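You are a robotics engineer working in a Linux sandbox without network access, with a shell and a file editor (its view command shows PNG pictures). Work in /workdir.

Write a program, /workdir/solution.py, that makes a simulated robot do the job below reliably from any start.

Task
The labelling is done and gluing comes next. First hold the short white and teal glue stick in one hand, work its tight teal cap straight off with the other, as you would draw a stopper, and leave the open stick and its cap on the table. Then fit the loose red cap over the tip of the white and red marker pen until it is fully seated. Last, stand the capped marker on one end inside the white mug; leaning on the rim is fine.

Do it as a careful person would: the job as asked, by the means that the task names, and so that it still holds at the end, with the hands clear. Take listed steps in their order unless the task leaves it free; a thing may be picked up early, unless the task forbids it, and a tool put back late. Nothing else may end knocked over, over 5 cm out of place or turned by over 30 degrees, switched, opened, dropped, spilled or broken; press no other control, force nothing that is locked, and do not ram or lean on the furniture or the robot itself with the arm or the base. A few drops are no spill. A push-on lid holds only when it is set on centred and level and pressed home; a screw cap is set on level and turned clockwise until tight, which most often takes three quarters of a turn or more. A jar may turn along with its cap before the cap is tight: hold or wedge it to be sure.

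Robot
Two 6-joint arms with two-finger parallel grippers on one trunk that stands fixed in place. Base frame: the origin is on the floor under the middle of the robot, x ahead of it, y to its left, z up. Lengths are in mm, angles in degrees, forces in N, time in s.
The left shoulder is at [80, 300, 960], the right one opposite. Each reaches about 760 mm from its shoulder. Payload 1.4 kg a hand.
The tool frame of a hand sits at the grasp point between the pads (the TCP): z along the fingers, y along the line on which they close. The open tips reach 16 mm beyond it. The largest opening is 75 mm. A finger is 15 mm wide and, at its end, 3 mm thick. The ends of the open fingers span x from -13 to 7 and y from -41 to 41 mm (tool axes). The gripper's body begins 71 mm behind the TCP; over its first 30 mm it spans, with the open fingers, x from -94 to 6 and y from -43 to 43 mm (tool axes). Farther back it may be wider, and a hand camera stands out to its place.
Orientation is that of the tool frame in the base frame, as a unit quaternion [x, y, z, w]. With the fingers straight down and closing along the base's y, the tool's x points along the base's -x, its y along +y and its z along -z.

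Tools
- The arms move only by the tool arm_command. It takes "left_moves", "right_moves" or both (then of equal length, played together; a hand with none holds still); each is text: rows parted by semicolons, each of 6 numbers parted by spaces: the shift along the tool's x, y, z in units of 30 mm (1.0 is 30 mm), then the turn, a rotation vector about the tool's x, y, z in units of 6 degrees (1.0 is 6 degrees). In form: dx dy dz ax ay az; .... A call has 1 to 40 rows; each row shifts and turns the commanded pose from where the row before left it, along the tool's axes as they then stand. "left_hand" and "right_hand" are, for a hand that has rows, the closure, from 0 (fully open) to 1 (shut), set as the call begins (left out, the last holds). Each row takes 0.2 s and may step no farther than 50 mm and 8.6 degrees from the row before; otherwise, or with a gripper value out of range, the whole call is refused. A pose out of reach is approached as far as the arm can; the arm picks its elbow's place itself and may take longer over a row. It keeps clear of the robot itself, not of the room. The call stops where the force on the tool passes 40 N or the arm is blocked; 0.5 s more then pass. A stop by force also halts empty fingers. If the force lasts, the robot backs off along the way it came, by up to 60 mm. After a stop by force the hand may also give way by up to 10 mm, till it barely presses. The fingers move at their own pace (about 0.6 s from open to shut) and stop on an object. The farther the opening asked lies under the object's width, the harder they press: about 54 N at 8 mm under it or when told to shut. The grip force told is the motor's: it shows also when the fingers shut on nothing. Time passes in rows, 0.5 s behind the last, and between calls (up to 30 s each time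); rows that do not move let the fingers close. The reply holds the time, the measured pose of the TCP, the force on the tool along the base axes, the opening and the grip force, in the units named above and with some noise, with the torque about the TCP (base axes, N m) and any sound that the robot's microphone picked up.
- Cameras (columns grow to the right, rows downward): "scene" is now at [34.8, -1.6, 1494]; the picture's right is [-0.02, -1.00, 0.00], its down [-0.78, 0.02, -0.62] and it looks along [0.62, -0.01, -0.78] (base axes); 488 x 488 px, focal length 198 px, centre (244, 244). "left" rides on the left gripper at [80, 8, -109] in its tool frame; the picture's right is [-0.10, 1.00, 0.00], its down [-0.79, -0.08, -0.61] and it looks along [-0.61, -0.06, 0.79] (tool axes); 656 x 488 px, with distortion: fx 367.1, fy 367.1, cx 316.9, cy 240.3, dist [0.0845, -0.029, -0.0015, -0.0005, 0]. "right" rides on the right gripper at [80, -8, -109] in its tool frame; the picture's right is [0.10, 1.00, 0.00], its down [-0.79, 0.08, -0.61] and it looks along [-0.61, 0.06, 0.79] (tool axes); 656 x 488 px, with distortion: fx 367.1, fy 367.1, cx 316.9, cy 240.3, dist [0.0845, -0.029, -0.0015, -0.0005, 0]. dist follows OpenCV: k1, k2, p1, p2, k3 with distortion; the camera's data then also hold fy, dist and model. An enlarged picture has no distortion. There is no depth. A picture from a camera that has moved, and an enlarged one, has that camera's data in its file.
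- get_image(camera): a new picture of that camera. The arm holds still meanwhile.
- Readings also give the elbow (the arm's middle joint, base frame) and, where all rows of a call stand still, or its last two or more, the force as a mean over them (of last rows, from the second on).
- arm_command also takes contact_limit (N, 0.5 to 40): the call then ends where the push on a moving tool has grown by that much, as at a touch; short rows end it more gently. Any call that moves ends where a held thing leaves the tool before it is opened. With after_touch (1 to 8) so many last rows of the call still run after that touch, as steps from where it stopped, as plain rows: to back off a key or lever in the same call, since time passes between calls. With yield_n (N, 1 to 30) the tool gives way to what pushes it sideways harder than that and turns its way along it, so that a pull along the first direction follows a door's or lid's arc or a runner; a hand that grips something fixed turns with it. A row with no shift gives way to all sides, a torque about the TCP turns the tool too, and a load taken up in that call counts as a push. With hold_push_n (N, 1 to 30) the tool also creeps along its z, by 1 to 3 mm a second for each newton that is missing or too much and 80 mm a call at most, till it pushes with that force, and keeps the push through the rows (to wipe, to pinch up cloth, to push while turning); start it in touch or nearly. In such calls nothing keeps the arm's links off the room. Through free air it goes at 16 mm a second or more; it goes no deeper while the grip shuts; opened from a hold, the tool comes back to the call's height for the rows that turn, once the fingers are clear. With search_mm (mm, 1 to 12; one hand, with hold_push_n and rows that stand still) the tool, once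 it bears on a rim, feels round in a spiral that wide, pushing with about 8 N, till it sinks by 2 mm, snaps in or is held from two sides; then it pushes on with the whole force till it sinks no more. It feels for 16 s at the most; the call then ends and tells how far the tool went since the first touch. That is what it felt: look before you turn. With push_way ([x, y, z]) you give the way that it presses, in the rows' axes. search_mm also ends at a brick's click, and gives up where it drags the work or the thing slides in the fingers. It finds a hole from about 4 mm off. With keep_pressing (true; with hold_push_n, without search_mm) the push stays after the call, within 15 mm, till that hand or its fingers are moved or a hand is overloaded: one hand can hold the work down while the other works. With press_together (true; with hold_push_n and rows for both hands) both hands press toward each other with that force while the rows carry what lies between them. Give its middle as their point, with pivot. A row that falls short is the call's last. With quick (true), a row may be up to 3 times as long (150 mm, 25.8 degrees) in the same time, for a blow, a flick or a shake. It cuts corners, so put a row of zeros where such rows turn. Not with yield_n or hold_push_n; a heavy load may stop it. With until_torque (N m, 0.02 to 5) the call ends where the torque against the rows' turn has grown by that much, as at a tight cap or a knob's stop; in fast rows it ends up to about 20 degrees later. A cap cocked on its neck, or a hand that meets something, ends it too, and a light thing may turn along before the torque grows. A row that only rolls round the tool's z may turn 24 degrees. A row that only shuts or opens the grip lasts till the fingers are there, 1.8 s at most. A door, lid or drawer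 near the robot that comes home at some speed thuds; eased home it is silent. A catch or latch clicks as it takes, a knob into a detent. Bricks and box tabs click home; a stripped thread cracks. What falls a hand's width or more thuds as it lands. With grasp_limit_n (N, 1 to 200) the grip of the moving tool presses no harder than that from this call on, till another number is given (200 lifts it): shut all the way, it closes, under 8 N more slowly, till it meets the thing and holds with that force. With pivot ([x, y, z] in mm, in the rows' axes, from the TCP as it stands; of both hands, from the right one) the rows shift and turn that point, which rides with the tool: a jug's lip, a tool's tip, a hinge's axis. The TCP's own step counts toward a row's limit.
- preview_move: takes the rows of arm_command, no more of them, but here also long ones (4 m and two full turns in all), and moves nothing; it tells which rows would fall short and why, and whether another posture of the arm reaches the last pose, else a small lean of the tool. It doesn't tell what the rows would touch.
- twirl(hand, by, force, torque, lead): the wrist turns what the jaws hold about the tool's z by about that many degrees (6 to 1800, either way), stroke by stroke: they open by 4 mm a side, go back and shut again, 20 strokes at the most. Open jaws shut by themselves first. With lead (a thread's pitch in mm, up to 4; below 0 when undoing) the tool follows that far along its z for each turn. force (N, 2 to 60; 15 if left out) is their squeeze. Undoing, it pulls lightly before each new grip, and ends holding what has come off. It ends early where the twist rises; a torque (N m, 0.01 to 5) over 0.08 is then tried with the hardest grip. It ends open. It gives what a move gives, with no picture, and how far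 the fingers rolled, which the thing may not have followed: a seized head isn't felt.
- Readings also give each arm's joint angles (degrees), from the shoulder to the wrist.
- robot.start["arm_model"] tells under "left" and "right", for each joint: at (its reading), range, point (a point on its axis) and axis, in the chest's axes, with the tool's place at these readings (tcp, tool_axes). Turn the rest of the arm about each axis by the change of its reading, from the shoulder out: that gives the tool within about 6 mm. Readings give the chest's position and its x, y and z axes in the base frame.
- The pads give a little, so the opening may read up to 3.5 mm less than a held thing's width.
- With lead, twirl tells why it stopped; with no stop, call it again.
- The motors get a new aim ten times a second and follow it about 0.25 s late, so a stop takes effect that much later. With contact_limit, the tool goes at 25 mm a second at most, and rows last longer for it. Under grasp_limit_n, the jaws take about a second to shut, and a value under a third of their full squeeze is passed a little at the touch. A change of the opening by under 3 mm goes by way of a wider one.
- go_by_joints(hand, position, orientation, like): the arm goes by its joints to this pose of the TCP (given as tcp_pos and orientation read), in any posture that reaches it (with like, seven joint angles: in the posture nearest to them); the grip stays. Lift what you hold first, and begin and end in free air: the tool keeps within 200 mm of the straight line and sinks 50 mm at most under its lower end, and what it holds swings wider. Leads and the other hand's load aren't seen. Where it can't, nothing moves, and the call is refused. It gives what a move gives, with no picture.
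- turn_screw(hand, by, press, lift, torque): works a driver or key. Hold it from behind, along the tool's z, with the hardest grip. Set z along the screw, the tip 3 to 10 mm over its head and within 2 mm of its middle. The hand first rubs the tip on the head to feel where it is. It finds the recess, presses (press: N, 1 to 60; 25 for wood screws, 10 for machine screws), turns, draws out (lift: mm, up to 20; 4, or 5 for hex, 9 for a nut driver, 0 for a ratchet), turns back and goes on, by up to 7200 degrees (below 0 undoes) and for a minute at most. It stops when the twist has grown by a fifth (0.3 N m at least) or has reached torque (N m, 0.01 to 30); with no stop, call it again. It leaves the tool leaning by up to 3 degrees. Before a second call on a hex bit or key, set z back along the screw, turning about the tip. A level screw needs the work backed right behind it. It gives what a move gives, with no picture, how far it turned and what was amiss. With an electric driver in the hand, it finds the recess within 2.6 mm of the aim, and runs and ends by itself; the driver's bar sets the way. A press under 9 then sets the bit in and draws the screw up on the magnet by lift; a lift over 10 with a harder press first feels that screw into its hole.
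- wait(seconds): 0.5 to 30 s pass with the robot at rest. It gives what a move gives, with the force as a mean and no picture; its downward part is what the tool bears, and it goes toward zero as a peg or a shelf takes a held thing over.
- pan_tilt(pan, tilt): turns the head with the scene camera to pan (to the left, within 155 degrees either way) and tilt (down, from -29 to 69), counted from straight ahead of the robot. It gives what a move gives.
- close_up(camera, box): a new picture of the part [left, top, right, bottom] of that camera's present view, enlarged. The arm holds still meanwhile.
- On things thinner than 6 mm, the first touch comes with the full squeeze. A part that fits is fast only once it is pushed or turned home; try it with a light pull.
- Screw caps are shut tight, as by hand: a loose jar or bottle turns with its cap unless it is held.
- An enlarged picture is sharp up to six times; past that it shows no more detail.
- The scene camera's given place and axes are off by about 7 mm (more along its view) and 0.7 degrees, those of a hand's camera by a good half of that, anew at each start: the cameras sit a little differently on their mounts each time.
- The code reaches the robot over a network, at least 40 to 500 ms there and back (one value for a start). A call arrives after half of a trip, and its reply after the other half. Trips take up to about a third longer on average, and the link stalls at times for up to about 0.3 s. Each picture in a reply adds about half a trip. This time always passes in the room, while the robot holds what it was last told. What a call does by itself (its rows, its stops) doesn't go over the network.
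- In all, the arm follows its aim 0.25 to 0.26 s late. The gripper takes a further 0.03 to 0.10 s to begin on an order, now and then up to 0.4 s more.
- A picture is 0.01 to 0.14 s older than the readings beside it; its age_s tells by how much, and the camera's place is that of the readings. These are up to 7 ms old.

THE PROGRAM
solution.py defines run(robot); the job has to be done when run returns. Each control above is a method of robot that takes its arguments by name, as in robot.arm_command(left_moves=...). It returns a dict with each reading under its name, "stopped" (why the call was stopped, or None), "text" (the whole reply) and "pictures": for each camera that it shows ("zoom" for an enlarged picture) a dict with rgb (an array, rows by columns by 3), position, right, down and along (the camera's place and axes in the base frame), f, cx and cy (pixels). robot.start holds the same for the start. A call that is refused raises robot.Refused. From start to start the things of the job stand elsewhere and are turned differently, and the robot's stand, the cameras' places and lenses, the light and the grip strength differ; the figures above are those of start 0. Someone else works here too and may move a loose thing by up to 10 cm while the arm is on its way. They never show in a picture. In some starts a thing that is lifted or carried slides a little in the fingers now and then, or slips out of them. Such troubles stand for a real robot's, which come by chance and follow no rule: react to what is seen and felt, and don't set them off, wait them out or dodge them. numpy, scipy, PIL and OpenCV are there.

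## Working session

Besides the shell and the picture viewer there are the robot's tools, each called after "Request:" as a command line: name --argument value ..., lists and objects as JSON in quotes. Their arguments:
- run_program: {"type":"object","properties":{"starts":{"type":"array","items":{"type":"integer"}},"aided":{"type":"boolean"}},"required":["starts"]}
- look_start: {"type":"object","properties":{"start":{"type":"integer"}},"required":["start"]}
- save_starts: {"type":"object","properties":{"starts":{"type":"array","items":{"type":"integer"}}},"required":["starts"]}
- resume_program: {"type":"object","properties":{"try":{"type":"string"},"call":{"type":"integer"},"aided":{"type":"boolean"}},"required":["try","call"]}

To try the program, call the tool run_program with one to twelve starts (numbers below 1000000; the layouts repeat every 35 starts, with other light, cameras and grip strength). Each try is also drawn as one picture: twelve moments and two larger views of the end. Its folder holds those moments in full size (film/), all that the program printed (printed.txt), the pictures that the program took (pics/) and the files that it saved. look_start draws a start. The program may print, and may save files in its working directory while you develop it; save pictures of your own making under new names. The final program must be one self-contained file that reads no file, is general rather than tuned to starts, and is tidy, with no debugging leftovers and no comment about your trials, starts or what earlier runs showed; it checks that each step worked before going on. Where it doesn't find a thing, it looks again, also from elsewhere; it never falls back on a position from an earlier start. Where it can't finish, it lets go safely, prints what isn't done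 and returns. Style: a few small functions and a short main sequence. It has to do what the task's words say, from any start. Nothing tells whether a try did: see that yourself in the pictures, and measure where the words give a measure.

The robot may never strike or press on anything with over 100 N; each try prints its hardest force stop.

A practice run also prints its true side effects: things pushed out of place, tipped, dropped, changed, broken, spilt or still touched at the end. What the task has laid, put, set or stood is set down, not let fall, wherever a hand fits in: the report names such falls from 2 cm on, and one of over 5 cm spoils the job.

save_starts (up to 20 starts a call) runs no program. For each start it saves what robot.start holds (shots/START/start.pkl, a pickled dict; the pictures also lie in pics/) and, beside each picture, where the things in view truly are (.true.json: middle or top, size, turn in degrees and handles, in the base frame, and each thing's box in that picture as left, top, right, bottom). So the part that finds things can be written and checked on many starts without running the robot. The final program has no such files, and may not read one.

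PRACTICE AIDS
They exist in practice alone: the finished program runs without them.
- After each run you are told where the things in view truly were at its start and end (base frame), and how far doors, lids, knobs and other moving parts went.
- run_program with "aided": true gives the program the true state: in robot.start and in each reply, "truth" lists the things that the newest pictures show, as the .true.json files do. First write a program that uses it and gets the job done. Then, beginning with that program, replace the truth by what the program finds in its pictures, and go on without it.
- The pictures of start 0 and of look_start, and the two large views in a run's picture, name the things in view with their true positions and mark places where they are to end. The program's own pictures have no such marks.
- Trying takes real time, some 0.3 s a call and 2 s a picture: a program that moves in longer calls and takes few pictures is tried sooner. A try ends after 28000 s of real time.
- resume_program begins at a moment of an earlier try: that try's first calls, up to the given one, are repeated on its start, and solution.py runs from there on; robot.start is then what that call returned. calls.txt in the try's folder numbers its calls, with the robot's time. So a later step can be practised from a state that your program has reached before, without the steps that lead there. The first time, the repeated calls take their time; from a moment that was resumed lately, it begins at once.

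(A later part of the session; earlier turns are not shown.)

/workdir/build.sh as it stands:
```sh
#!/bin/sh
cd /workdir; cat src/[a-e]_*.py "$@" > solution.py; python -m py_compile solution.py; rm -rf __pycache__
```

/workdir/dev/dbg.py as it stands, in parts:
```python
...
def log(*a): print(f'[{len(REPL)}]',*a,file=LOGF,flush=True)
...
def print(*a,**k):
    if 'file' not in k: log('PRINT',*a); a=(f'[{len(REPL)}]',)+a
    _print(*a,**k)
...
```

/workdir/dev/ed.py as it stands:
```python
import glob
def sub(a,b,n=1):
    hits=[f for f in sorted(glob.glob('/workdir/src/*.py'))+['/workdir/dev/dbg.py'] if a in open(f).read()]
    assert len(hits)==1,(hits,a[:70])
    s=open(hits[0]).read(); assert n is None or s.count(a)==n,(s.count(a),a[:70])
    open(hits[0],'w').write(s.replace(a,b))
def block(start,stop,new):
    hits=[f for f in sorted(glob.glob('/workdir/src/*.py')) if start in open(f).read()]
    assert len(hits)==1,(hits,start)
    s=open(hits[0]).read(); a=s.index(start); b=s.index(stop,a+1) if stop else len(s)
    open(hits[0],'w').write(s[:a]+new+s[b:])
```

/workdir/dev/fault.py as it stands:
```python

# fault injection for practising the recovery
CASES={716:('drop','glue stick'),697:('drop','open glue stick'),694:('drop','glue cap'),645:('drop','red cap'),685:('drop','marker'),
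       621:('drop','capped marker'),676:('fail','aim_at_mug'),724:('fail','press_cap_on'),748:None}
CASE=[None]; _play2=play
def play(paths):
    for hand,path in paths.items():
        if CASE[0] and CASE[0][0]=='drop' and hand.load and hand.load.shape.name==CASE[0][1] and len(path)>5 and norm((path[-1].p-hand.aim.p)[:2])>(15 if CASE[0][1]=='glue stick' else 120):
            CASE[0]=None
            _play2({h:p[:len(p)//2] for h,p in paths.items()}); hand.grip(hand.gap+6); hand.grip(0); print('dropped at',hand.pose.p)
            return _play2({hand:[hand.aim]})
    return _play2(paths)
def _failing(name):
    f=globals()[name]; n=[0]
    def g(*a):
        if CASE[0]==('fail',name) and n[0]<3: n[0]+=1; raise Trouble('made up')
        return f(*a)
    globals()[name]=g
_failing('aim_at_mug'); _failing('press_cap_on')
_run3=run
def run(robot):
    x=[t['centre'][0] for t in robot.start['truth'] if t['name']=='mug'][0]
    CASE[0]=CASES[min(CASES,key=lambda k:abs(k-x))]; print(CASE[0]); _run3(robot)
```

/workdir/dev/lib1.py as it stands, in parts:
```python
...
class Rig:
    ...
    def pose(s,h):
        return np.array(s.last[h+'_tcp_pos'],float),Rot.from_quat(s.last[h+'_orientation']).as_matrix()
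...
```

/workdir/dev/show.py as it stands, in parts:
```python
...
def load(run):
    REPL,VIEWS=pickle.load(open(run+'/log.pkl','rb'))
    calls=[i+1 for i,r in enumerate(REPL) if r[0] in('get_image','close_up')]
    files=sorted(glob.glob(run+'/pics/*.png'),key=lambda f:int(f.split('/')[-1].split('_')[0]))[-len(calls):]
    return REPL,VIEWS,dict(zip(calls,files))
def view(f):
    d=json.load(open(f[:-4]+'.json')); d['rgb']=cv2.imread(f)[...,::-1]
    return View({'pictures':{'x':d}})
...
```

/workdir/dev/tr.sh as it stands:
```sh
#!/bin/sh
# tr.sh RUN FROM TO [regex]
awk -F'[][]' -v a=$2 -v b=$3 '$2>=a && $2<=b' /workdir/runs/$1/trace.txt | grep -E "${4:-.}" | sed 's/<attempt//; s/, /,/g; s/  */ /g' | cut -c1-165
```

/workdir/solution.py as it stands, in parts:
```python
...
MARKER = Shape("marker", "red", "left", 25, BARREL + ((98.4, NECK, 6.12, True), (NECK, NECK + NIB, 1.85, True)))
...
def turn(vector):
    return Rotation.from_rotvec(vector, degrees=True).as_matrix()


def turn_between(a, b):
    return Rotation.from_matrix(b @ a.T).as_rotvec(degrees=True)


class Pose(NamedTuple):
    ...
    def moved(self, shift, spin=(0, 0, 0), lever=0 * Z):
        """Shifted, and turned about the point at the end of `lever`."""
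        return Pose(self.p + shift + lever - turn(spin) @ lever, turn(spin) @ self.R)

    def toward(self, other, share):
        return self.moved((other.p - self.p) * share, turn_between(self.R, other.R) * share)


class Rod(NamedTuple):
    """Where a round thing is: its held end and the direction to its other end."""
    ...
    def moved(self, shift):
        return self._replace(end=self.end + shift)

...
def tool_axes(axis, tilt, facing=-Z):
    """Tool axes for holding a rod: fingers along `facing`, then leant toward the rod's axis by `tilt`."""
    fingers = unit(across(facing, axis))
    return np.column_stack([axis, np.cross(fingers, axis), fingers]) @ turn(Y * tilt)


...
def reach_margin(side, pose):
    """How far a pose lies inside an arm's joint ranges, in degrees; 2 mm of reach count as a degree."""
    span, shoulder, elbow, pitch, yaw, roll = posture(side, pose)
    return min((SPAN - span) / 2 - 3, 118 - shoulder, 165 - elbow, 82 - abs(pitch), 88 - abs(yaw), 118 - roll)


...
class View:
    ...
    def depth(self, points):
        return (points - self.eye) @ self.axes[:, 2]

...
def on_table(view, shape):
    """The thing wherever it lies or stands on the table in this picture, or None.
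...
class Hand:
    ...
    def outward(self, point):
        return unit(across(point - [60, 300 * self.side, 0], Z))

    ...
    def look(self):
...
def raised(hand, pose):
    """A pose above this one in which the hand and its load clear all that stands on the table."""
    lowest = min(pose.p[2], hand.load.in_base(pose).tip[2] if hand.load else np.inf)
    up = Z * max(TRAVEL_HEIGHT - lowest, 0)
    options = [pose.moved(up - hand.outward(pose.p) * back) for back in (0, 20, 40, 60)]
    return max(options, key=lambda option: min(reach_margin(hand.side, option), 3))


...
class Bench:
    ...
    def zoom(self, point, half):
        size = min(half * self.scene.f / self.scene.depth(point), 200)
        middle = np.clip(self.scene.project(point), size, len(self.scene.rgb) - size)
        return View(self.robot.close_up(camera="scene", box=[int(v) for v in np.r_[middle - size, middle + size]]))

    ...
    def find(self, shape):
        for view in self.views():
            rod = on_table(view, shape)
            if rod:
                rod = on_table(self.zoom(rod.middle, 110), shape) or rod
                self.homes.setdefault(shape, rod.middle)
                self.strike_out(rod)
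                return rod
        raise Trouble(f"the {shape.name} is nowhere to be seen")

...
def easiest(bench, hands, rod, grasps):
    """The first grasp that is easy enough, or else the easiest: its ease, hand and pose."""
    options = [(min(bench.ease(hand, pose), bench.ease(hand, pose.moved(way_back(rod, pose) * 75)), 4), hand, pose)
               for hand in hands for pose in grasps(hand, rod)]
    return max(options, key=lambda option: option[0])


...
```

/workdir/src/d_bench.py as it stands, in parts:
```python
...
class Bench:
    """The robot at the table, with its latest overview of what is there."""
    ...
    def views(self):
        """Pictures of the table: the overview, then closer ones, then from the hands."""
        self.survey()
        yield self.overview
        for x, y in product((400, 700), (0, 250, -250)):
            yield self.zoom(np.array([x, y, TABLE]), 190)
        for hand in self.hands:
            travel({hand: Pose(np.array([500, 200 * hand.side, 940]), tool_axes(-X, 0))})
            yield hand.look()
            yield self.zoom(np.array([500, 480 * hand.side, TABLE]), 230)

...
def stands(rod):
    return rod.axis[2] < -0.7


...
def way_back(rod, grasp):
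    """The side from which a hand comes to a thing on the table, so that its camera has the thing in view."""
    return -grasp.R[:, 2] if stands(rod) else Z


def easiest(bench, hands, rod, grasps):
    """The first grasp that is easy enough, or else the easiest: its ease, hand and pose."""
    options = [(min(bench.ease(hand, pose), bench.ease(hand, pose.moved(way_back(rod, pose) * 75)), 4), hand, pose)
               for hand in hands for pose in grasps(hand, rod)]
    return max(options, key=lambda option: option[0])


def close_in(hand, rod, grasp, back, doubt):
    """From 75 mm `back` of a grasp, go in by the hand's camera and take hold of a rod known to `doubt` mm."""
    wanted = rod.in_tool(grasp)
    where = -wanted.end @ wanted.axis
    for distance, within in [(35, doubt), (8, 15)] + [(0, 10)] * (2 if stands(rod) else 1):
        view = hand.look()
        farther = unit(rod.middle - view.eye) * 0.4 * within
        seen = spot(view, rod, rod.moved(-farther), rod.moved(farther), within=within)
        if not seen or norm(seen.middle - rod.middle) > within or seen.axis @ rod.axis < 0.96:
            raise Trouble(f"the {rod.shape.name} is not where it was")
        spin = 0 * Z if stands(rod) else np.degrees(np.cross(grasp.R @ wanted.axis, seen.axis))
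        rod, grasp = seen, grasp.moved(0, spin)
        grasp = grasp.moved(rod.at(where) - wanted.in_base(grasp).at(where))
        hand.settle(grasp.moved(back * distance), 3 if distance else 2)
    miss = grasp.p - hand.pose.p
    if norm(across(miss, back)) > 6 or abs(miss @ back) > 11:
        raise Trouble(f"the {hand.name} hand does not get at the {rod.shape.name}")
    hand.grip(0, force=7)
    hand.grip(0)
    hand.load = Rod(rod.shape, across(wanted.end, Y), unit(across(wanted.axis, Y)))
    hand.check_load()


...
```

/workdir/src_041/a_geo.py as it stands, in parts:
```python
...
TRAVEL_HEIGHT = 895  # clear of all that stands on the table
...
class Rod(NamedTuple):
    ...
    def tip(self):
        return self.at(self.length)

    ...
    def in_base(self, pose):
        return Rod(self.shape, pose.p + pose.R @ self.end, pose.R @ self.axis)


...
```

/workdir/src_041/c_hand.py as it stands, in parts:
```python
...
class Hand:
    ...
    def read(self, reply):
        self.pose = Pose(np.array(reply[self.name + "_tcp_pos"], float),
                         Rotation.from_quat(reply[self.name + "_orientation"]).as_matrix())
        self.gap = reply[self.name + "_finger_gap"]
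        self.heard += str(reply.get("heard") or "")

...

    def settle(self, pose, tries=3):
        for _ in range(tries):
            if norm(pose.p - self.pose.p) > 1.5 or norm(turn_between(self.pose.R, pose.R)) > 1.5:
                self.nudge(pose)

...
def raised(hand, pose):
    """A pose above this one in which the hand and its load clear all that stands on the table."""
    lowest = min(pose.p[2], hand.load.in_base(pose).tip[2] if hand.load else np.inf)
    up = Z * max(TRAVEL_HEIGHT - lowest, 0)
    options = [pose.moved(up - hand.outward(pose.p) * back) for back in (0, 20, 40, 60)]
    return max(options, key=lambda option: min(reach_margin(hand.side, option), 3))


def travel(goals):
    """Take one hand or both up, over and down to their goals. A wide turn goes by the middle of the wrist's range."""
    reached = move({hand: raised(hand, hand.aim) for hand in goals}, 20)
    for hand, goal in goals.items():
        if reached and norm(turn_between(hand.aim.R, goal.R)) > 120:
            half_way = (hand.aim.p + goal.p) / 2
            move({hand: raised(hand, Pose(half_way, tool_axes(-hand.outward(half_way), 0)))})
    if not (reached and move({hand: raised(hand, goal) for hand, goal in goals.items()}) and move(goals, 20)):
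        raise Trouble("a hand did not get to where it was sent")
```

```bash
cd /workdir && cat > dev/f5.py <<'E'
import pickle,glob,sys,numpy as np
n=0; low=[]
for run in sorted(glob.glob('runs/0[34]*')+glob.glob('runs/029*')):
    try: R,V=pickle.load(open(run+'/log.pkl','rb'))
    except Exception: continue
    for a,b in zip(V,V[1:]):
        if b[0]==a[0]+1 and R[a[0]-1][0]=='close_up' and R[b[0]-1][0]=='close_up' and a[6]>=0.7:
            n+=1
            if b[6]<0.8: low.append((run[5:],b[0],b[3][0],round(a[6],2),round(b[6],2)))
    for a in V:
        if R[a[0]-1][0]=='close_up' and a[6]<0.75 and np.ptp(R[a[0]-1][1]['box'][::2])>120: print('overview',run[5:],a[0],a[3][0],round(a[6],2))
print(n); [print(l) for l in low]
E
export PYTHONPATH=$PYTHONPATH:dev; python dev/f5.py
```

```text
overview 042_start150 106 glue cap 0.39
overview 042_start150 120 glue cap 0.39
overview 042_start150 134 glue cap 0.39
overview 042_start150 148 glue cap 0.39
overview 042_start150 162 glue cap 0.39
overview 042_start150 176 glue cap 0.39
overview 042_start152 156 marker 0.69
269
('029_start106', 15, 'glue stick', np.float64(0.86), np.float64(0.79))
('041_start148', 15, 'glue stick', np.float64(0.97), np.float64(0.79))
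('042_start148', 15, 'glue stick', np.float64(0.96), np.float64(0.79))
('042_start150', 109, 'glue cap', np.float64(0.88), np.float64(0.34))
('042_start150', 123, 'glue cap', np.float64(0.88), np.float64(0.34))
('042_start150', 137, 'glue cap', np.float64(0.88), np.float64(0.33))
('042_start150', 151, 'glue cap', np.float64(0.88), np.float64(0.34))
('042_start150', 165, 'glue cap', np.float64(0.88), np.float64(0.33))
('042_start150', 179, 'glue cap', np.float64(0.87), np.float64(0.33))
```

```bash
cd /workdir && export PYTHONPATH=$PYTHONPATH:dev && python - <<'E'
from ed import *
sub('''            if rod:
                rod = on_table(self.zoom(rod.middle, 110), shape) or rod
                self.homes''','''            if rod and view.depth(rod.middle) > 400:  # What is seen from afar has to bear a closer look.
                rod = on_table(self.zoom(rod.middle, 110), shape)
            if rod:
                self.homes''')
E
./build.sh; cat > dev/p5.py <<'E'
from solution import *
class H(Hand):
    def __init__(s,side): s.side=side; s.load=None
class B:
    retries=0
    def ease(s,h,p): return reach_margin(h.side,p)
rng=np.random.default_rng(0); hs=[H(1),H(-1)]; res={}
for i in range(250):
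    rod=Rod(MARKER,np.array([rng.uniform(300,640),rng.uniform(-400,400),758.]),turn(Z*rng.uniform(0,360))@X)
    e,h,g=easiest(B(),hs,rod,plain_grasps)
    if e<-2: continue
    park=Pose(np.array([440, 390 * h.side, 920]), tool_axes(-Y * h.side, 25, turn(Y * -25) @ -Z))
    goal=raised(h,g.moved(Z*75))
    for name,lim,tilt,back in (('now',120,0,0),('t15',120,-15,0),('t25',120,-25,0),('t35',120,-35,0),('t25/90',90,-25,0),('t25/60',60,-25,0)):
        pts=[park]
        if norm(turn_between(park.R,goal.R))>lim:
            m=(park.p+g.p+Z*75)/2; pts.append(raised(h,Pose(m,tool_axes(-h.outward(m),tilt))))
        pts.append(goal)
        res.setdefault(name,[]).append(min(reach_margin(h.side,a.toward(b,s)) for a,b in zip(pts,pts[1:]) for s in np.linspace(0,1,12)))
for k,v in res.items(): v=np.array(v); print(k,len(v),(v<-3).sum(),(v<-8).sum(),(v<-20).sum())
E
python dev/p5.py
```

```text
now 245 14 13 2
t15 245 10 8 2
t25 245 2 2 2
t35 245 2 2 2
t25/90 245 0 0 0
t25/60 245 0 0 0
```

```bash
cd /workdir && export PYTHONPATH=$PYTHONPATH:dev && sed -i "s#('t15',120,-15,0)#('t25/110',110,-25,0),('t25/100',100,-25,0)#" dev/p5.py && python dev/p5.py && cat > dev/p6.py <<'E'
from solution import *
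import pickle,glob,collections
c=collections.Counter()
for run in glob.glob('runs/04[01]*'):
    S=pickle.load(open(run+'/states.pkl','rb'))
    for n in('left','right'):
        A=[np.array(s[n]['aim'][1]) for s in S if n in s]
        for a,b in zip(A,A[1:]):
            t=norm(turn_between(a,b))
            if t>70: c[n[0],int(t//5*5)]+=1
print(sorted(c.items()))
E
python dev/p6.py
```

```text
now 245 14 13 2
t25/110 245 1 1 1
t25/100 245 0 0 0
t25 245 2 2 2
t35 245 2 2 2
t25/90 245 0 0 0
t25/60 245 0 0 0
[(('l', 70), 5), (('l', 75), 3), (('l', 80), 2), (('l', 85), 8), (('l', 90), 16), (('l', 95), 7), (('l', 100), 5), (('l', 105), 2), (('l', 110), 23), (('l', 115), 16), (('l', 120), 6), (('r', 85), 3), (('r', 90), 19), (('r', 100), 20), (('r', 105), 11), (('r', 110), 2), (('r', 115), 12)]
```

```bash
cd /workdir && export PYTHONPATH=$PYTHONPATH:dev && python - <<'E'
from ed import *
sub("tool_axes(-hand.outward(half_way), 0)","tool_axes(-hand.outward(half_way), -25)")
sub('''    lowest = min(pose.p[2], hand.load.in_base(pose).tip[2] if hand.load else np.inf)
    up = Z * max(TRAVEL_HEIGHT - lowest, 0)
''','''    hang = min(pose.R[2] @ hand.load.end, pose.R[2] @ hand.load.tip, 0) if hand.load else 0
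    up = Z * max(TRAVEL_HEIGHT - pose.p[2] - hang, 0)
''')
sub('''    options = [(min(bench.ease(hand, pose), bench.ease(hand, pose.moved(way_back(rod, pose) * 75)), 4), hand, pose)
''','''    enough = 4 + bench.retries
    options = [(min(bench.ease(hand, pose), bench.ease(hand, pose.moved(way_back(rod, pose) * 75)), enough), hand, pose)
''')
s=open('dev/fault.py').read()
a=s.index('CASES='); b=s.index('CASE=[None]')
s=s[:a]+"""CASES={694:('drop','glue cap',0),716:('drop','capped marker',1),697:('drop','red cap',1),645:('drop','capped marker',1),685:('drop','red cap',1),621:('drop','marker',0),676:('drop','glue cap',1)}
"""+s[b:]
s=s.replace("            CASE[0]=None\n","            if CASE[0][2]: CASE[0]=CASE[0][:2]+(CASE[0][2]-1,); break\n            CASE[0]=None\n")
open('dev/fault.py','w').write(s)
E
./build.sh dev/dbg.py dev/fault.py && python -c "import solution" && awk 'length>120' src/*.py; echo ok
```

```text
ok
```

Request:
run_program --starts '[148,149,150,151,152,154,155]' --aided true

```text
start 148: the program ran to its end; ended at 492 s after 342 calls; force stops 0; side effects: none; picture: runs/043_start148/film.png
truly, at the start (base frame, mm): glue stick middle [480.0, -141.0, 760.0], turned 0.0 degrees; marker pen middle [481.0, 3.0, 758.0], turned 0.0 degrees; mug middle [716.0, 48.0, 797.0], turned -175.0 degrees; glue stick cap middle [480.0, -174.0, 760.0], turned 0.0 degrees; rechargeable cell middle [629.0, 310.0, 760.0], turned -90.0 degrees; rechargeable cell middle [663.0, 310.0, 760.0], turned 90.0 degrees; obstacle block middle [660.0, -202.0, 795.0], turned 0.0 degrees; cell tray middle [680.0, 310.0, 755.0], turned -90.0 degrees; rechargeable cell middle [697.0, 310.0, 760.0], turned -90.0 degrees; marker pen cap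 middle [560.0, -10.0, 771.0], turned -90.0 degrees; rechargeable cell middle [731.0, 310.0, 760.0], turned 90.0 degrees; left robot wheel middle [621.0, -594.0, 779.0], turned to -0.0 degrees (shut 0.0, open 360.0); scale middle [705.0, 515.0, 759.0], turned -90.0 degrees; wheeled robot middle [640.0, -647.0, 814.0], turned -140.0 degrees; blue usb stick middle [799.0, -186.0, 754.0], turned -174.0 degrees
truly, at the end (base frame, mm): glue stick middle [400.0, 63.0, 760.0], turned -3.0 degrees; marker pen middle [718.0, 52.0, 826.0], turned 60.0 degrees; mug middle [716.0, 48.0, 797.0], turned -176.0 degrees; rechargeable cell middle [629.0, 310.0, 760.0], turned -90.0 degrees; rechargeable cell middle [663.0, 310.0, 760.0], turned 90.0 degrees; glue stick cap middle [465.0, -143.0, 760.0], turned -1.0 degrees; left robot wheel middle [621.0, -594.0, 779.0], turned to -0.0 degrees (shut 0.0, open 360.0); cell tray middle [680.0, 310.0, 755.0], turned -90.0 degrees; rechargeable cell middle [697.0, 310.0, 760.0], turned -90.0 degrees; obstacle block middle [660.0, -202.0, 795.0], turned 0.0 degrees; scale middle [705.0, 515.0, 759.0], turned -90.0 degrees; wheeled robot middle [640.0, -647.0, 814.0], turned -140.0 degrees; rechargeable cell middle [731.0, 310.0, 760.0], turned 90.0 degrees; blue usb stick middle [799.0, -186.0, 754.0], turned -174.0 degrees
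truly, parts that move: left robot wheel turns from 0 (shut) to 360 (open) degrees: -0 at the start, -0 to -0 on the way, -0 at the end; scale tare button slides from 0 (shut) to 2 (open) mm: -0 at the start, -0 to -0 on the way, -0 at the end; test button slides from 0 (shut) to 2 (open) mm: -0 at the start, -0 to -0 on the way, -0 at the end; cell tester bay spring contact slides from 0 (shut) to 4 (open) mm: -0 at the start, -0 to -0 on the way, -0 at the end
[0] ('drop', 'capped marker', 1)
[213] dropped at [564.8 229.8 999.5]
[214] Trouble: the capped marker slipped out of the left hand
[342] Done.

start 149: the program ran to its end; ended at 486 s after 360 calls; force stops 0; side effects: none; picture: runs/043_start149/film.png
truly, at the start (base frame, mm): glue stick middle [480.0, 9.0, 760.0], turned 0.0 degrees; marker pen middle [481.0, 153.0, 758.0], turned 0.0 degrees; mug middle [697.0, 148.0, 797.0], turned 89.0 degrees; marker pen cap middle [560.0, 140.0, 771.0], turned -90.0 degrees; glue stick cap middle [480.0, -24.0, 760.0], turned 0.0 degrees; wheeled robot middle [640.0, -497.0, 814.0], turned -140.0 degrees; robot power switch middle [656.0, -507.0, 846.0], slid to 7.0 (shut 0.0, open 7.0); cell tray middle [680.0, 460.0, 755.0], turned -90.0 degrees; obstacle block middle [660.0, -52.0, 795.0], turned 0.0 degrees
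truly, at the end (base frame, mm): glue stick middle [399.0, 63.0, 760.0], turned 0.0 degrees; marker pen middle [705.0, 130.0, 830.0], turned -95.0 degrees; mug middle [697.0, 148.0, 797.0], turned 89.0 degrees; left robot wheel middle [621.0, -444.0, 779.0], turned to -0.0 degrees (shut 0.0, open 360.0); wheeled robot middle [640.0, -497.0, 814.0], turned -140.0 degrees; rechargeable cell middle [629.0, 460.0, 760.0], turned -90.0 degrees; rechargeable cell middle [663.0, 460.0, 760.0], turned 90.0 degrees; cell tray middle [680.0, 460.0, 755.0], turned -90.0 degrees; rechargeable cell middle [697.0, 460.0, 760.0], turned -90.0 degrees; rechargeable cell middle [731.0, 460.0, 760.0], turned 90.0 degrees; glue stick cap middle [482.0, -36.0, 760.0], turned 1.0 degrees; marker pen cap middle [705.0, 130.0, 778.0], turned 6.0 degrees; scale middle [705.0, 665.0, 759.0], turned -90.0 degrees; obstacle block middle [660.0, -52.0, 795.0], turned 0.0 degrees
truly, parts that move: robot power switch slides from 0 (shut) to 7 (open) mm: 7 at the start, 7 to 7 on the way, 7 at the end; left robot wheel turns from 0 (shut) to 360 (open) degrees: -0 at the start, -0 to -0 on the way, -0 at the end; cell tester bay spring contact slides from 0 (shut) to 4 (open) mm: -0 at the start, -0 to -0 on the way, -0 at the end; test button slides from 0 (shut) to 2 (open) mm: -0 at the start, -0 to -0 on the way, -0 at the end; right robot wheel turns from 0 (shut) to 360 (open) degrees: -0 at the start, -0 to -0 on the way, -0 at the end; right charger bay spring contact slides from 0 (shut) to 4 (open) mm: -0 at the start, -0 to -0 on the way, -0 at the end
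[0] ('drop', 'red cap', 1)
[145] dropped at [431.  271.2 919.5]
[146] Trouble: the red cap slipped out of the left hand
[360] Done.

start 150: the program ran to its end; ended at 269 s after 209 calls; force stops 0; side effects: none; picture: runs/043_start150/film.png
truly, at the start (base frame, mm): glue stick middle [480.0, -91.0, 760.0], turned 0.0 degrees; marker pen middle [481.0, 53.0, 758.0], turned 0.0 degrees; mug middle [694.0, 144.0, 797.0], turned 164.0 degrees; glue stick cap middle [480.0, -124.0, 760.0], turned 0.0 degrees; rechargeable cell middle [629.0, 360.0, 760.0], turned -90.0 degrees; rechargeable cell middle [663.0, 360.0, 760.0], turned 90.0 degrees; obstacle block middle [660.0, -152.0, 795.0], turned 0.0 degrees; cell tray middle [680.0, 360.0, 755.0], turned -90.0 degrees; marker pen cap middle [560.0, 40.0, 771.0], turned -90.0 degrees; rechargeable cell middle [697.0, 360.0, 760.0], turned -90.0 degrees; left robot wheel middle [621.0, -544.0, 779.0], turned to -0.0 degrees (shut 0.0, open 360.0); rechargeable cell middle [731.0, 360.0, 760.0], turned 90.0 degrees; wheeled robot middle [640.0, -597.0, 814.0], turned -140.0 degrees; scale middle [705.0, 565.0, 759.0], turned -90.0 degrees
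truly, at the end (base frame, mm): glue stick middle [422.0, 44.0, 760.0], turned 0.0 degrees; marker pen middle [481.0, 53.0, 758.0], turned 0.0 degrees; mug middle [694.0, 144.0, 797.0], turned 164.0 degrees; glue stick cap middle [419.0, -486.0, 761.0], turned -13.0 degrees; marker pen cap middle [560.0, 40.0, 771.0], turned -90.0 degrees; left robot wheel middle [621.0, -544.0, 779.0], turned to -0.0 degrees (shut 0.0, open 360.0); wheeled robot middle [640.0, -597.0, 814.0], turned -140.0 degrees; cell tray middle [680.0, 360.0, 755.0], turned -90.0 degrees; obstacle block middle [660.0, -152.0, 795.0], turned 0.0 degrees
truly, parts that move: left robot wheel turns from 0 (shut) to 360 (open) degrees: -0 at the start, -0 to -0 on the way, -0 at the end; scale tare button slides from 0 (shut) to 2 (open) mm: -0 at the start, -0 to -0 on the way, -0 at the end; test button slides from 0 (shut) to 2 (open) mm: -0 at the start, -0 to -0 on the way, -0 at the end
[0] ('drop', 'glue cap', 0)
[76] dropped at [ 463.5 -296.3  907.5]
[77] Trouble: the glue cap slipped out of the right hand
[115] Trouble: a hand did not get to where it was sent
[132] Trouble: a hand did not get to where it was sent
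[149] Trouble: a hand did not get to where it was sent
[167] Trouble: a hand did not get to where it was sent
[185] Trouble: a hand did not get to where it was sent
[203] Trouble: a hand did not get to where it was sent
[209] Not done: leave the glue stick and its cap on the table; cap the marker; stand the marker in the mug

start 151: the program ran to its end; ended at 479 s after 365 calls; force stops 0; side effects: none; picture: runs/043_start151/film.png
truly, at the start (base frame, mm): glue stick middle [380.0, -91.0, 760.0], turned 0.0 degrees; marker pen middle [381.0, 53.0, 758.0], turned 0.0 degrees; mug middle [645.0, -6.0, 797.0], turned -70.0 degrees; rechargeable cell middle [529.0, 360.0, 760.0], turned -90.0 degrees; rechargeable cell middle [563.0, 360.0, 760.0], turned 90.0 degrees; glue stick cap middle [380.0, -124.0, 760.0], turned 0.0 degrees; cell tray middle [580.0, 360.0, 755.0], turned -90.0 degrees; obstacle block middle [560.0, -152.0, 795.0], turned 0.0 degrees; rechargeable cell middle [597.0, 360.0, 760.0], turned -90.0 degrees; scale tare button middle [519.0, 510.0, 769.0], slid to -0.0 (shut 0.0, open 2.0); rechargeable cell middle [631.0, 360.0, 760.0], turned 90.0 degrees; left robot wheel middle [521.0, -544.0, 779.0], turned to -0.0 degrees (shut 0.0, open 360.0); marker pen cap middle [460.0, 40.0, 771.0], turned -90.0 degrees; wheeled robot middle [540.0, -597.0, 814.0], turned -140.0 degrees; scale middle [605.0, 565.0, 759.0], turned -90.0 degrees; blue usb stick middle [699.0, -136.0, 754.0], turned -174.0 degrees
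truly, at the end (base frame, mm): glue stick middle [300.0, 91.0, 761.0], turned -4.0 degrees; marker pen middle [582.0, 154.0, 759.0], turned -142.0 degrees; mug middle [645.0, -6.0, 797.0], turned -70.0 degrees; rechargeable cell middle [529.0, 360.0, 760.0], turned -90.0 degrees; marker pen cap middle [550.0, 195.0, 759.0], turned -142.0 degrees; rechargeable cell middle [563.0, 360.0, 760.0], turned 90.0 degrees; cell tray middle [580.0, 360.0, 755.0], turned -90.0 degrees; rechargeable cell middle [597.0, 360.0, 760.0], turned -90.0 degrees; rechargeable cell middle [631.0, 360.0, 760.0], turned 90.0 degrees; left robot wheel middle [521.0, -544.0, 779.0], turned to -0.0 degrees (shut 0.0, open 360.0); wheeled robot middle [540.0, -597.0, 814.0], turned -140.0 degrees; cell tester middle [768.0, 345.0, 764.0], turned -84.0 degrees; obstacle block middle [560.0, -152.0, 795.0], turned 0.0 degrees; scale middle [605.0, 565.0, 759.0], turned -90.0 degrees; glue stick cap middle [383.0, -99.0, 760.0], turned 0.0 degrees; cross screwdriver middle [815.0, 475.0, 765.0], turned -10.0 degrees
truly, parts that move: scale tare button slides from 0 (shut) to 2 (open) mm: -0 at the start, -0 to -0 on the way, -0 at the end; left robot wheel turns from 0 (shut) to 360 (open) degrees: -0 at the start, -0 to -0 on the way, -0 at the end; cell tester bay spring contact slides from 0 (shut) to 4 (open) mm: -0 at the start, -0 to -0 on the way, -0 at the end; test button slides from 0 (shut) to 2 (open) mm: -0 at the start, -0 to -0 on the way, -0 at the end
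[0] ('drop', 'capped marker', 1)
[217] dropped at [ 530.   209.3 1001.4]
[218] Trouble: the capped marker slipped out of the left hand
[241] Trouble: the capped marker is not where it was
[265] Trouble: the capped marker is not where it was
[288] Trouble: the capped marker is not where it was
[312] Trouble: the capped marker is not where it was
[336] Trouble: the capped marker is not where it was
[359] Trouble: the capped marker is not where it was
[365] Not done: stand the marker in the mug

start 152: the program ran to its end; ended at 661 s after 428 calls; force stops 0; side effects: none; picture: runs/043_start152/film.png
truly, at the start (base frame, mm): glue stick middle [380.0, -141.0, 760.0], turned 0.0 degrees; marker pen middle [381.0, 3.0, 758.0], turned 0.0 degrees; mug middle [685.0, -42.0, 797.0], turned 84.0 degrees; glue stick cap middle [380.0, -174.0, 760.0], turned 0.0 degrees; rechargeable cell middle [529.0, 310.0, 760.0], turned -90.0 degrees; marker pen cap middle [460.0, -10.0, 771.0], turned -90.0 degrees; scale tare button middle [519.0, 460.0, 769.0], slid to -0.0 (shut 0.0, open 2.0); rechargeable cell middle [563.0, 310.0, 760.0], turned 90.0 degrees; cell tray middle [580.0, 310.0, 755.0], turned -90.0 degrees; rechargeable cell middle [597.0, 310.0, 760.0], turned -90.0 degrees; obstacle block middle [560.0, -202.0, 795.0], turned 0.0 degrees; rechargeable cell middle [631.0, 310.0, 760.0], turned 90.0 degrees; wire offcut middle [621.0, 400.0, 751.0], turned -70.0 degrees
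truly, at the end (base frame, mm): glue stick middle [268.0, 76.0, 761.0], turned -177.0 degrees; marker pen middle [665.0, -55.0, 825.0], turned 130.0 degrees; mug middle [684.0, -44.0, 797.0], turned 78.0 degrees; rechargeable cell middle [529.0, 310.0, 760.0], turned -90.0 degrees; rechargeable cell middle [563.0, 310.0, 760.0], turned 90.0 degrees; cell tray middle [580.0, 310.0, 755.0], turned -90.0 degrees; rechargeable cell middle [597.0, 310.0, 760.0], turned -90.0 degrees; obstacle block middle [560.0, -202.0, 795.0], turned 0.0 degrees; scale middle [605.0, 515.0, 759.0], turned -90.0 degrees; rechargeable cell middle [631.0, 310.0, 760.0], turned 90.0 degrees; glue stick cap middle [381.0, -136.0, 760.0], turned 1.0 degrees; wheeled robot middle [540.0, -647.0, 814.0], turned -140.0 degrees; blue usb stick middle [699.0, -186.0, 754.0], turned -174.0 degrees; cell tester middle [768.0, 295.0, 764.0], turned -84.0 degrees; cross screwdriver middle [815.0, 425.0, 765.0], turned -10.0 degrees; red usb stick middle [759.0, -181.0, 754.0], turned -174.0 degrees
truly, parts that move: scale tare button slides from 0 (shut) to 2 (open) mm: -0 at the start, -0 to -0 on the way, -0 at the end; left robot wheel turns from 0 (shut) to 360 (open) degrees: -0 at the start, -0 to -0 on the way, -0 at the end; robot power switch slides from 0 (shut) to 7 (open) mm: 7 at the start, 7 to 7 on the way, 7 at the end; cell tester bay spring contact slides from 0 (shut) to 4 (open) mm: -0 at the start, -0 to -0 on the way, -0 at the end; test button slides from 0 (shut) to 2 (open) mm: -0 at the start, -0 to -0 on the way, -0 at the end; right charger bay spring contact slides from 0 (shut) to 4 (open) mm: -0 at the start, -0 to -0 on the way, -0 at the end
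[0] ('drop', 'red cap', 1)
[139] dropped at [ 444.5 -295.4  923.9]
[140] Trouble: the red cap slipped out of the right hand
[235] Trouble: the marker is not where it was
[428] Done.

start 154: the program ran to its end; ended at 531 s after 347 calls; force stops 0; side effects: none; picture: runs/043_start154/film.png
truly, at the start (base frame, mm): glue stick middle [430.0, 9.0, 760.0], turned 0.0 degrees; marker pen middle [431.0, 153.0, 758.0], turned 0.0 degrees; mug middle [621.0, 103.0, 797.0], turned 113.0 degrees; left robot wheel middle [571.0, -444.0, 779.0], turned to -0.0 degrees (shut 0.0, open 360.0); wheeled robot middle [590.0, -497.0, 814.0], turned -140.0 degrees; glue stick cap middle [430.0, -24.0, 760.0], turned 0.0 degrees; robot power switch middle [606.0, -507.0, 846.0], slid to 7.0 (shut 0.0, open 7.0); obstacle block middle [610.0, -52.0, 795.0], turned 0.0 degrees; marker pen cap middle [510.0, 140.0, 771.0], turned -90.0 degrees
truly, at the end (base frame, mm): glue stick middle [346.0, 87.0, 760.0], turned 2.0 degrees; marker pen middle [649.0, 75.0, 830.0], turned -170.0 degrees; mug middle [621.0, 103.0, 797.0], turned 113.0 degrees; left robot wheel middle [571.0, -444.0, 779.0], turned to -0.0 degrees (shut 0.0, open 360.0); wheeled robot middle [590.0, -497.0, 814.0], turned -140.0 degrees; rechargeable cell middle [579.0, 460.0, 760.0], turned -90.0 degrees; rechargeable cell middle [613.0, 460.0, 760.0], turned 90.0 degrees; cell tray middle [630.0, 460.0, 755.0], turned -90.0 degrees; rechargeable cell middle [647.0, 460.0, 760.0], turned -90.0 degrees; rechargeable cell middle [681.0, 460.0, 760.0], turned 90.0 degrees; glue stick cap middle [422.0, -54.0, 761.0], turned 1.0 degrees; marker pen cap middle [643.0, 81.0,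 779.0], turned 160.0 degrees; scale middle [655.0, 665.0, 759.0], turned -90.0 degrees; obstacle block middle [610.0, -52.0, 795.0], turned 0.0 degrees; cell tester middle [818.0, 445.0, 764.0], turned -84.0 degrees
truly, parts that move: left robot wheel turns from 0 (shut) to 360 (open) degrees: -0 at the start, -0 to -0 on the way, -0 at the end; robot power switch slides from 0 (shut) to 7 (open) mm: 7 at the start, 7 to 7 on the way, 7 at the end; scale tare button slides from 0 (shut) to 2 (open) mm: -0 at the start, -0 to -0 on the way, -0 at the end; cell tester bay spring contact slides from 0 (shut) to 4 (open) mm: -0 at the start, -0 to -0 on the way, -0 at the end; test button slides from 0 (shut) to 2 (open) mm: -0 at the start, -0 to -0 on the way, -0 at the end
[0] ('drop', 'marker', 0)
[134] Trouble: the right hand does not get at the red cap
[197] dropped at [447.8  89.5 898.8]
[198] Trouble: the marker slipped out of the left hand
[347] Done.

start 155: the program ran to its end; ended at 421 s after 297 calls; force stops 0; side effects: none; picture: runs/043_start155/film.png
truly, at the start (base frame, mm): glue stick middle [430.0, -41.0, 760.0], turned 0.0 degrees; marker pen middle [431.0, 103.0, 758.0], turned 0.0 degrees; mug middle [676.0, 182.0, 797.0], turned 41.0 degrees; glue stick cap middle [430.0, -74.0, 760.0], turned 0.0 degrees; left robot wheel middle [571.0, -494.0, 779.0], turned to -0.0 degrees (shut 0.0, open 360.0); obstacle block middle [610.0, -102.0, 795.0], turned 0.0 degrees; wheeled robot middle [590.0, -547.0, 814.0], turned -140.0 degrees; marker pen cap middle [510.0, 90.0, 771.0], turned -90.0 degrees; blue usb stick middle [749.0, -86.0, 754.0], turned -174.0 degrees
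truly, at the end (base frame, mm): glue stick middle [362.0, 83.0, 761.0], turned 1.0 degrees; marker pen middle [682.0, 168.0, 830.0], turned -90.0 degrees; mug middle [676.0, 182.0, 797.0], turned 41.0 degrees; rechargeable cell middle [579.0, 410.0, 760.0], turned -90.0 degrees; left robot wheel middle [571.0, -494.0, 779.0], turned to -0.0 degrees (shut 0.0, open 360.0); rechargeable cell middle [613.0, 410.0, 760.0], turned 90.0 degrees; wheeled robot middle [590.0, -547.0, 814.0], turned -140.0 degrees; cell tray middle [630.0, 410.0, 755.0], turned -90.0 degrees; rechargeable cell middle [647.0, 410.0, 760.0], turned -90.0 degrees; rechargeable cell middle [681.0, 410.0, 760.0], turned 90.0 degrees; glue stick cap middle [466.0, -101.0, 760.0], turned -1.0 degrees; scale middle [655.0, 615.0, 759.0], turned -90.0 degrees; obstacle block middle [610.0, -102.0, 795.0], turned 0.0 degrees; marker pen cap middle [682.0, 168.0, 778.0], turned 171.0 degrees; test button middle [801.0, 381.0, 768.0], slid to -0.0 (shut 0.0, open 2.0); cell tester middle [818.0, 395.0, 764.0], turned -84.0 degrees
truly, parts that move: left robot wheel turns from 0 (shut) to 360 (open) degrees: -0 at the start, -0 to -0 on the way, -0 at the end; scale tare button slides from 0 (shut) to 2 (open) mm: -0 at the start, -0 to -0 on the way, -0 at the end; test button slides from 0 (shut) to 2 (open) mm: -0 at the start, -0 to -0 on the way, -0 at the end; cell tester bay spring contact slides from 0 (shut) to 4 (open) mm: -0 at the start, -0 to -0 on the way, -0 at the end; right charger bay spring contact slides from 0 (shut) to 4 (open) mm: -0 at the start, -0 to -0 on the way, -0 at the end; left charger bay spring contact slides from 0 (shut) to 4 (open) mm: -0 at the start, -0 to -0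 on the way, -0 at the end
[0] ('drop', 'glue cap', 1)
[97] dropped at [ 439.8 -241.1  911.3]
[98] Trouble: the glue cap slipped out of the right hand
[297] Done.
```

```bash
cd /workdir && export PYTHONPATH=$PYTHONPATH:dev; dev/tr.sh 043_start150 105 116 'mv l|fit|PRINT|EXTRA' | cut -c1-230; echo; dev/tr.sh 043_start151 222 242 'mv l|fit|PRINT|EXTRA' | cut -c1-180; echo; dev/tr.sh 043_start154 116 134 'mv r|fit|PRINT|EXTRA' | cut -c1-170
```

```text
[105] mv l play<travel<park at [437.9,389.8,921.5] lead [2.1,0.2,-1.5] [-0.5,0.0,-0.3] F [-1.5,-1.1,0.5] gap 44.8 marg 33
[106] fit glue cap share 0.39 REJECT end [434.99 80.97 759.68] axis [-0.0,1.0,-0.001]
[107] fit glue cap share 0.39 REJECT end [434.98 80.42 759.76] axis [-0.003,1.0,0.001]
[108] fit glue cap share 0.87 OK end [638.81 357.84 764.64] axis [-0.006,1.0,-0.005]
[109] fit glue cap share 0.35 REJECT end [637.28 354.54 764.17] axis [0.09,0.995,-0.036]
[112] fit glue cap share 0.36 REJECT end [639.45 356. 764.19] axis [-0.01,1.0,-0.008]
[114] mv l play<travel<views at [439.5,212.5,941.7] lead [2.0,0.8,-1.7] [0.2,0.2,-0.3] F [-11.7,2.8,-2.9] gap 44.8 marg 3
[115] EXTRA {'left hand out of reach,approached as far as the arm can': 'row 3 (row 3: joint 4 at its end (1 is at the shoulder); short by 21.0 mm and 0.0 degrees)'}
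[115] mv l play<travel<views at [477.7,204.8,942.3] lead [22.3,-4.8,-2.3] [0.2,0.6,-0.2] F [-6.2,2.9,-2.1] gap 44.8 marg -19
[115] PRINT Trouble: a hand did not get to where it was sent

[225] mv l play<travel<park at [438.4,389.0,917.6] lead [1.6,1.0,2.4] [-0.8,-0.1,-0.0] F [-5.4,-5.4,0.6] gap 45.0 marg 33
[226] fit capped marker share 0.94 OK end [623.65 94.89 760.37] axis [-0.613,0.79,-0.016]
[227] fit capped marker share 0.98 OK end [473.39 283.34 759.77] axis [0.599,-0.8,0.041]
[228] mv l play<travel<take at [487.3,265.0,895.6] lead [0.9,-1.4,-0.6] [0.2,-0.0,0.0] F [0.5,0.1,-0.5] gap 45.0 marg 5
[229] mv l play<travel<take at [488.1,264.8,847.6] lead [0.1,-1.2,-5.3] [0.2,0.4,-0.0] F [-0.4,0.4,2.7] gap 45.0 marg 5
[231] fit capped marker share 0.57 OK end [472.75 289.83 751.3 ] axis [0.669,-0.741,0.05]
[232] mv l play<nudge<settle at [490.7,270.1,792.8] lead [-1.2,0.2,-4.1] [0.4,0.2,1.1] F [0.7,-0.5,1.5] gap 45.0 marg -0
[233] mv l play<nudge<settle at [490.7,270.1,792.7] lead [-2.6,1.7,-2.7] [0.7,0.1,2.2] F [-0.5,-0.2,1.3] gap 45.0 marg -1
[234] mv l play<nudge<settle at [486.3,273.5,787.9] lead [0.4,-0.3,3.4] [0.7,-0.4,2.4] F [3.5,0.2,-1.3] gap 45.0 marg -3
[236] fit capped marker share 0.37 OK end [474.42 298.23 751.61] axis [0.673,-0.739,0.041]
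[237] mv l play<nudge<settle at [487.9,278.1,770.9] lead [3.6,1.6,-0.4] [0.8,-0.5,2.5] F [-2.7,-1.1,1.7] gap 45.0 marg -2
[238] mv l play<nudge<settle at [492.9,280.0,767.2] lead [1.8,1.6,-0.5] [0.6,-0.2,2.4] F [-1.9,-0.9,1.7] gap 45.0 marg -2
[239] mv l play<nudge<settle at [492.9,280.5,766.8] lead [0.0,1.1,-0.1] [0.3,0.1,2.2] F [-2.3,-0.9,-0.2] gap 45.0 marg -2
[241] fit capped marker share 0.18 REJECT end [475.51 299.5 751.34] axis [0.671,-0.74,0.05]
[241] PRINT Trouble: the capped marker is not where it was

[116] mv r play<travel<take at [452.7,93.3,896.9] lead [1.3,4.5,-1.9] [0.2,-0.2,0.4] F [-7.1,-6.5,-0.7] gap 45.0 marg 34
[117] mv r play<travel<take at [455.6,97.0,845.5] lead [-1.6,0.8,-8.4] [-0.5,0.4,0.3] F [0.0,-0.1,1.6] gap 45.0 marg 42
[119] fit red cap share 0.99 OK end [507.81 131.84 781.83] axis [-0.007,0.036,-0.999]
[120] mv r play<nudge<settle at [487.7,117.4,793.4] lead [1.9,-1.0,-4.8] [-0.4,0.5,0.2] F [-4.8,-4.3,0.9] gap 45.0 marg 25
[121] mv r play<nudge<settle at [491.7,115.4,796.3] lead [1.3,-0.9,-4.3] [-0.2,0.4,0.1] F [-5.1,-3.0,0.4] gap 45.0 marg 24
[123] fit red cap share 0.99 OK end [512.61 130.66 784.49] axis [0.001,0.053,-0.999]
[124] mv r play<nudge<settle at [508.8,128.2,782.1] lead [1.1,-1.8,-6.9] [-0.0,0.4,0.2] F [-5.6,-5.0,1.4] gap 45.0 marg 15
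[125] mv r play<nudge<settle at [509.7,128.2,781.4] lead [0.0,-2.7,-8.9] [-0.3,0.5,-0.1] F [1.2,2.1,0.7] gap 45.0 marg 16
[126] mv r play<nudge<settle at [509.1,127.0,779.1] lead [-0.4,-2.3,-8.5] [-0.5,0.4,-0.3] F [-0.4,0.9,1.1] gap 45.0 marg 16
[128] fit red cap share 0.84 OK end [510.87 127.92 788.93] axis [-0.007,0.054,-0.999]
[129] mv r play<nudge<settle at [509.2,127.1,775.7] lead [1.1,-0.9,-6.2] [-0.3,0.3,-0.3] F [-6.0,-6.1,1.6] gap 45.0 marg 15
[130] mv r play<nudge<settle at [511.4,129.3,778.4] lead [0.3,-1.8,-6.6] [-0.4,0.3,-0.3] F [-9.7,-8.4,1.6] gap 45.0 marg 14
[132] fit red cap share 0.84 OK end [509.7 127.12 789.09] axis [-0.0,0.07,-0.998]
[133] mv r play<nudge<settle at [510.2,127.8,775.9] lead [-0.5,-2.0,-4.5] [-0.2,0.2,-0.3] F [3.7,3.0,1.0] gap 45.0 marg 15
[134] mv r play<nudge<settle at [507.4,125.7,771.7] lead [1.7,0.1,1.9] [0.1,-0.2,-0.2] F [3.8,3.3,-0.5] gap 45.0 marg 16
[134] PRINT Trouble: the right hand does not get at the red cap
```

```bash
cd /workdir && export PYTHONPATH=$PYTHONPATH:dev && python - <<'E'
from solution import *
park=Pose(np.array([440, 390, 920]), tool_axes(-Y, 25, turn(Y * -25) @ -Z))
for p,t in (((380,230,920),0),((400,200,920),0),((430,200,930),-10),((450,180,940),-15),((400,180,940),-10)):
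    g=Pose(np.array(p),tool_axes(-X,t)); print(p,t,round(norm(turn_between(park.R,g.R))),[round(reach_margin(1,park.toward(g,s))) for s in np.linspace(0,1,6)])
E
```

```text
[0] (380, 230, 920) 0 90 [33, 26, 22, 19, 17, 16]
[0] (400, 200, 920) 0 90 [33, 27, 23, 19, 16, 13]
[0] (430, 200, 930) -10 90 [33, 29, 27, 25, 23, 21]
[0] (450, 180, 940) -15 91 [33, 31, 29, 28, 26, 23]
[0] (400, 180, 940) -10 90 [33, 30, 28, 26, 23, 21]
```

```bash
cd /workdir && export PYTHONPATH=$PYTHONPATH:dev && python - <<'E'
from ed import *
sub("Pose(np.array([500, 200 * hand.side, 940]), tool_axes(-X, 0))","Pose(np.array([400, 200 * hand.side, 920]), tool_axes(-X, 0))")
sub("rod = on_table(self.zoom(rod.middle, 110), shape)","rod = on_table(self.zoom(rod.middle, max(1.35 * rod.length, 110)), shape)")
sub('''    for distance, within in [(35, doubt), (8, 15)] + [(0, 10)] * (2 if stands(rod) else 1):
''','''    for distance, within, tries in [(35, doubt, 3), (8, 15, 3), (0, 10, 2)] + [(0, 10, 4)] * stands(rod):
''')
sub("hand.settle(grasp.moved(back * distance), 3 if distance else 2)","hand.settle(grasp.moved(back * distance), tries)")
sub("def settle(self, pose, tries=3):","def settle(self, pose, tries):")
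sub("    return rod.axis[2] < -0.7","    return bool(rod.axis[2] < -0.7)")
s=open('dev/fault.py').read()
a=s.index('CASES='); b=s.index('CASE=[None]')
s=s[:a]+"""CASES={694:('drop','glue cap',0),716:('blind',),697:('drop','capped marker',1),645:('drop','capped marker',1),685:('drop','marker',0),621:None,676:('drop','open glue stick',1)}
_views=Bench.views
def views(s):
    for i,v in enumerate(_views(s)):
        if not (CASE[0]==('blind',) and i<7): yield v
Bench.views=views
"""+s[b:]
open('dev/fault.py','w').write(s)
E
grep -n "settle(" src/*.py; ./build.sh dev/dbg.py dev/fault.py && python -c "import solution" && awk 'length>120' src/*.py; echo ok
```

```text
src/c_hand.py:70:    def settle(self, pose, tries):
src/d_bench.py:152:        hand.settle(grasp.moved(back * distance), tries)
ok
```

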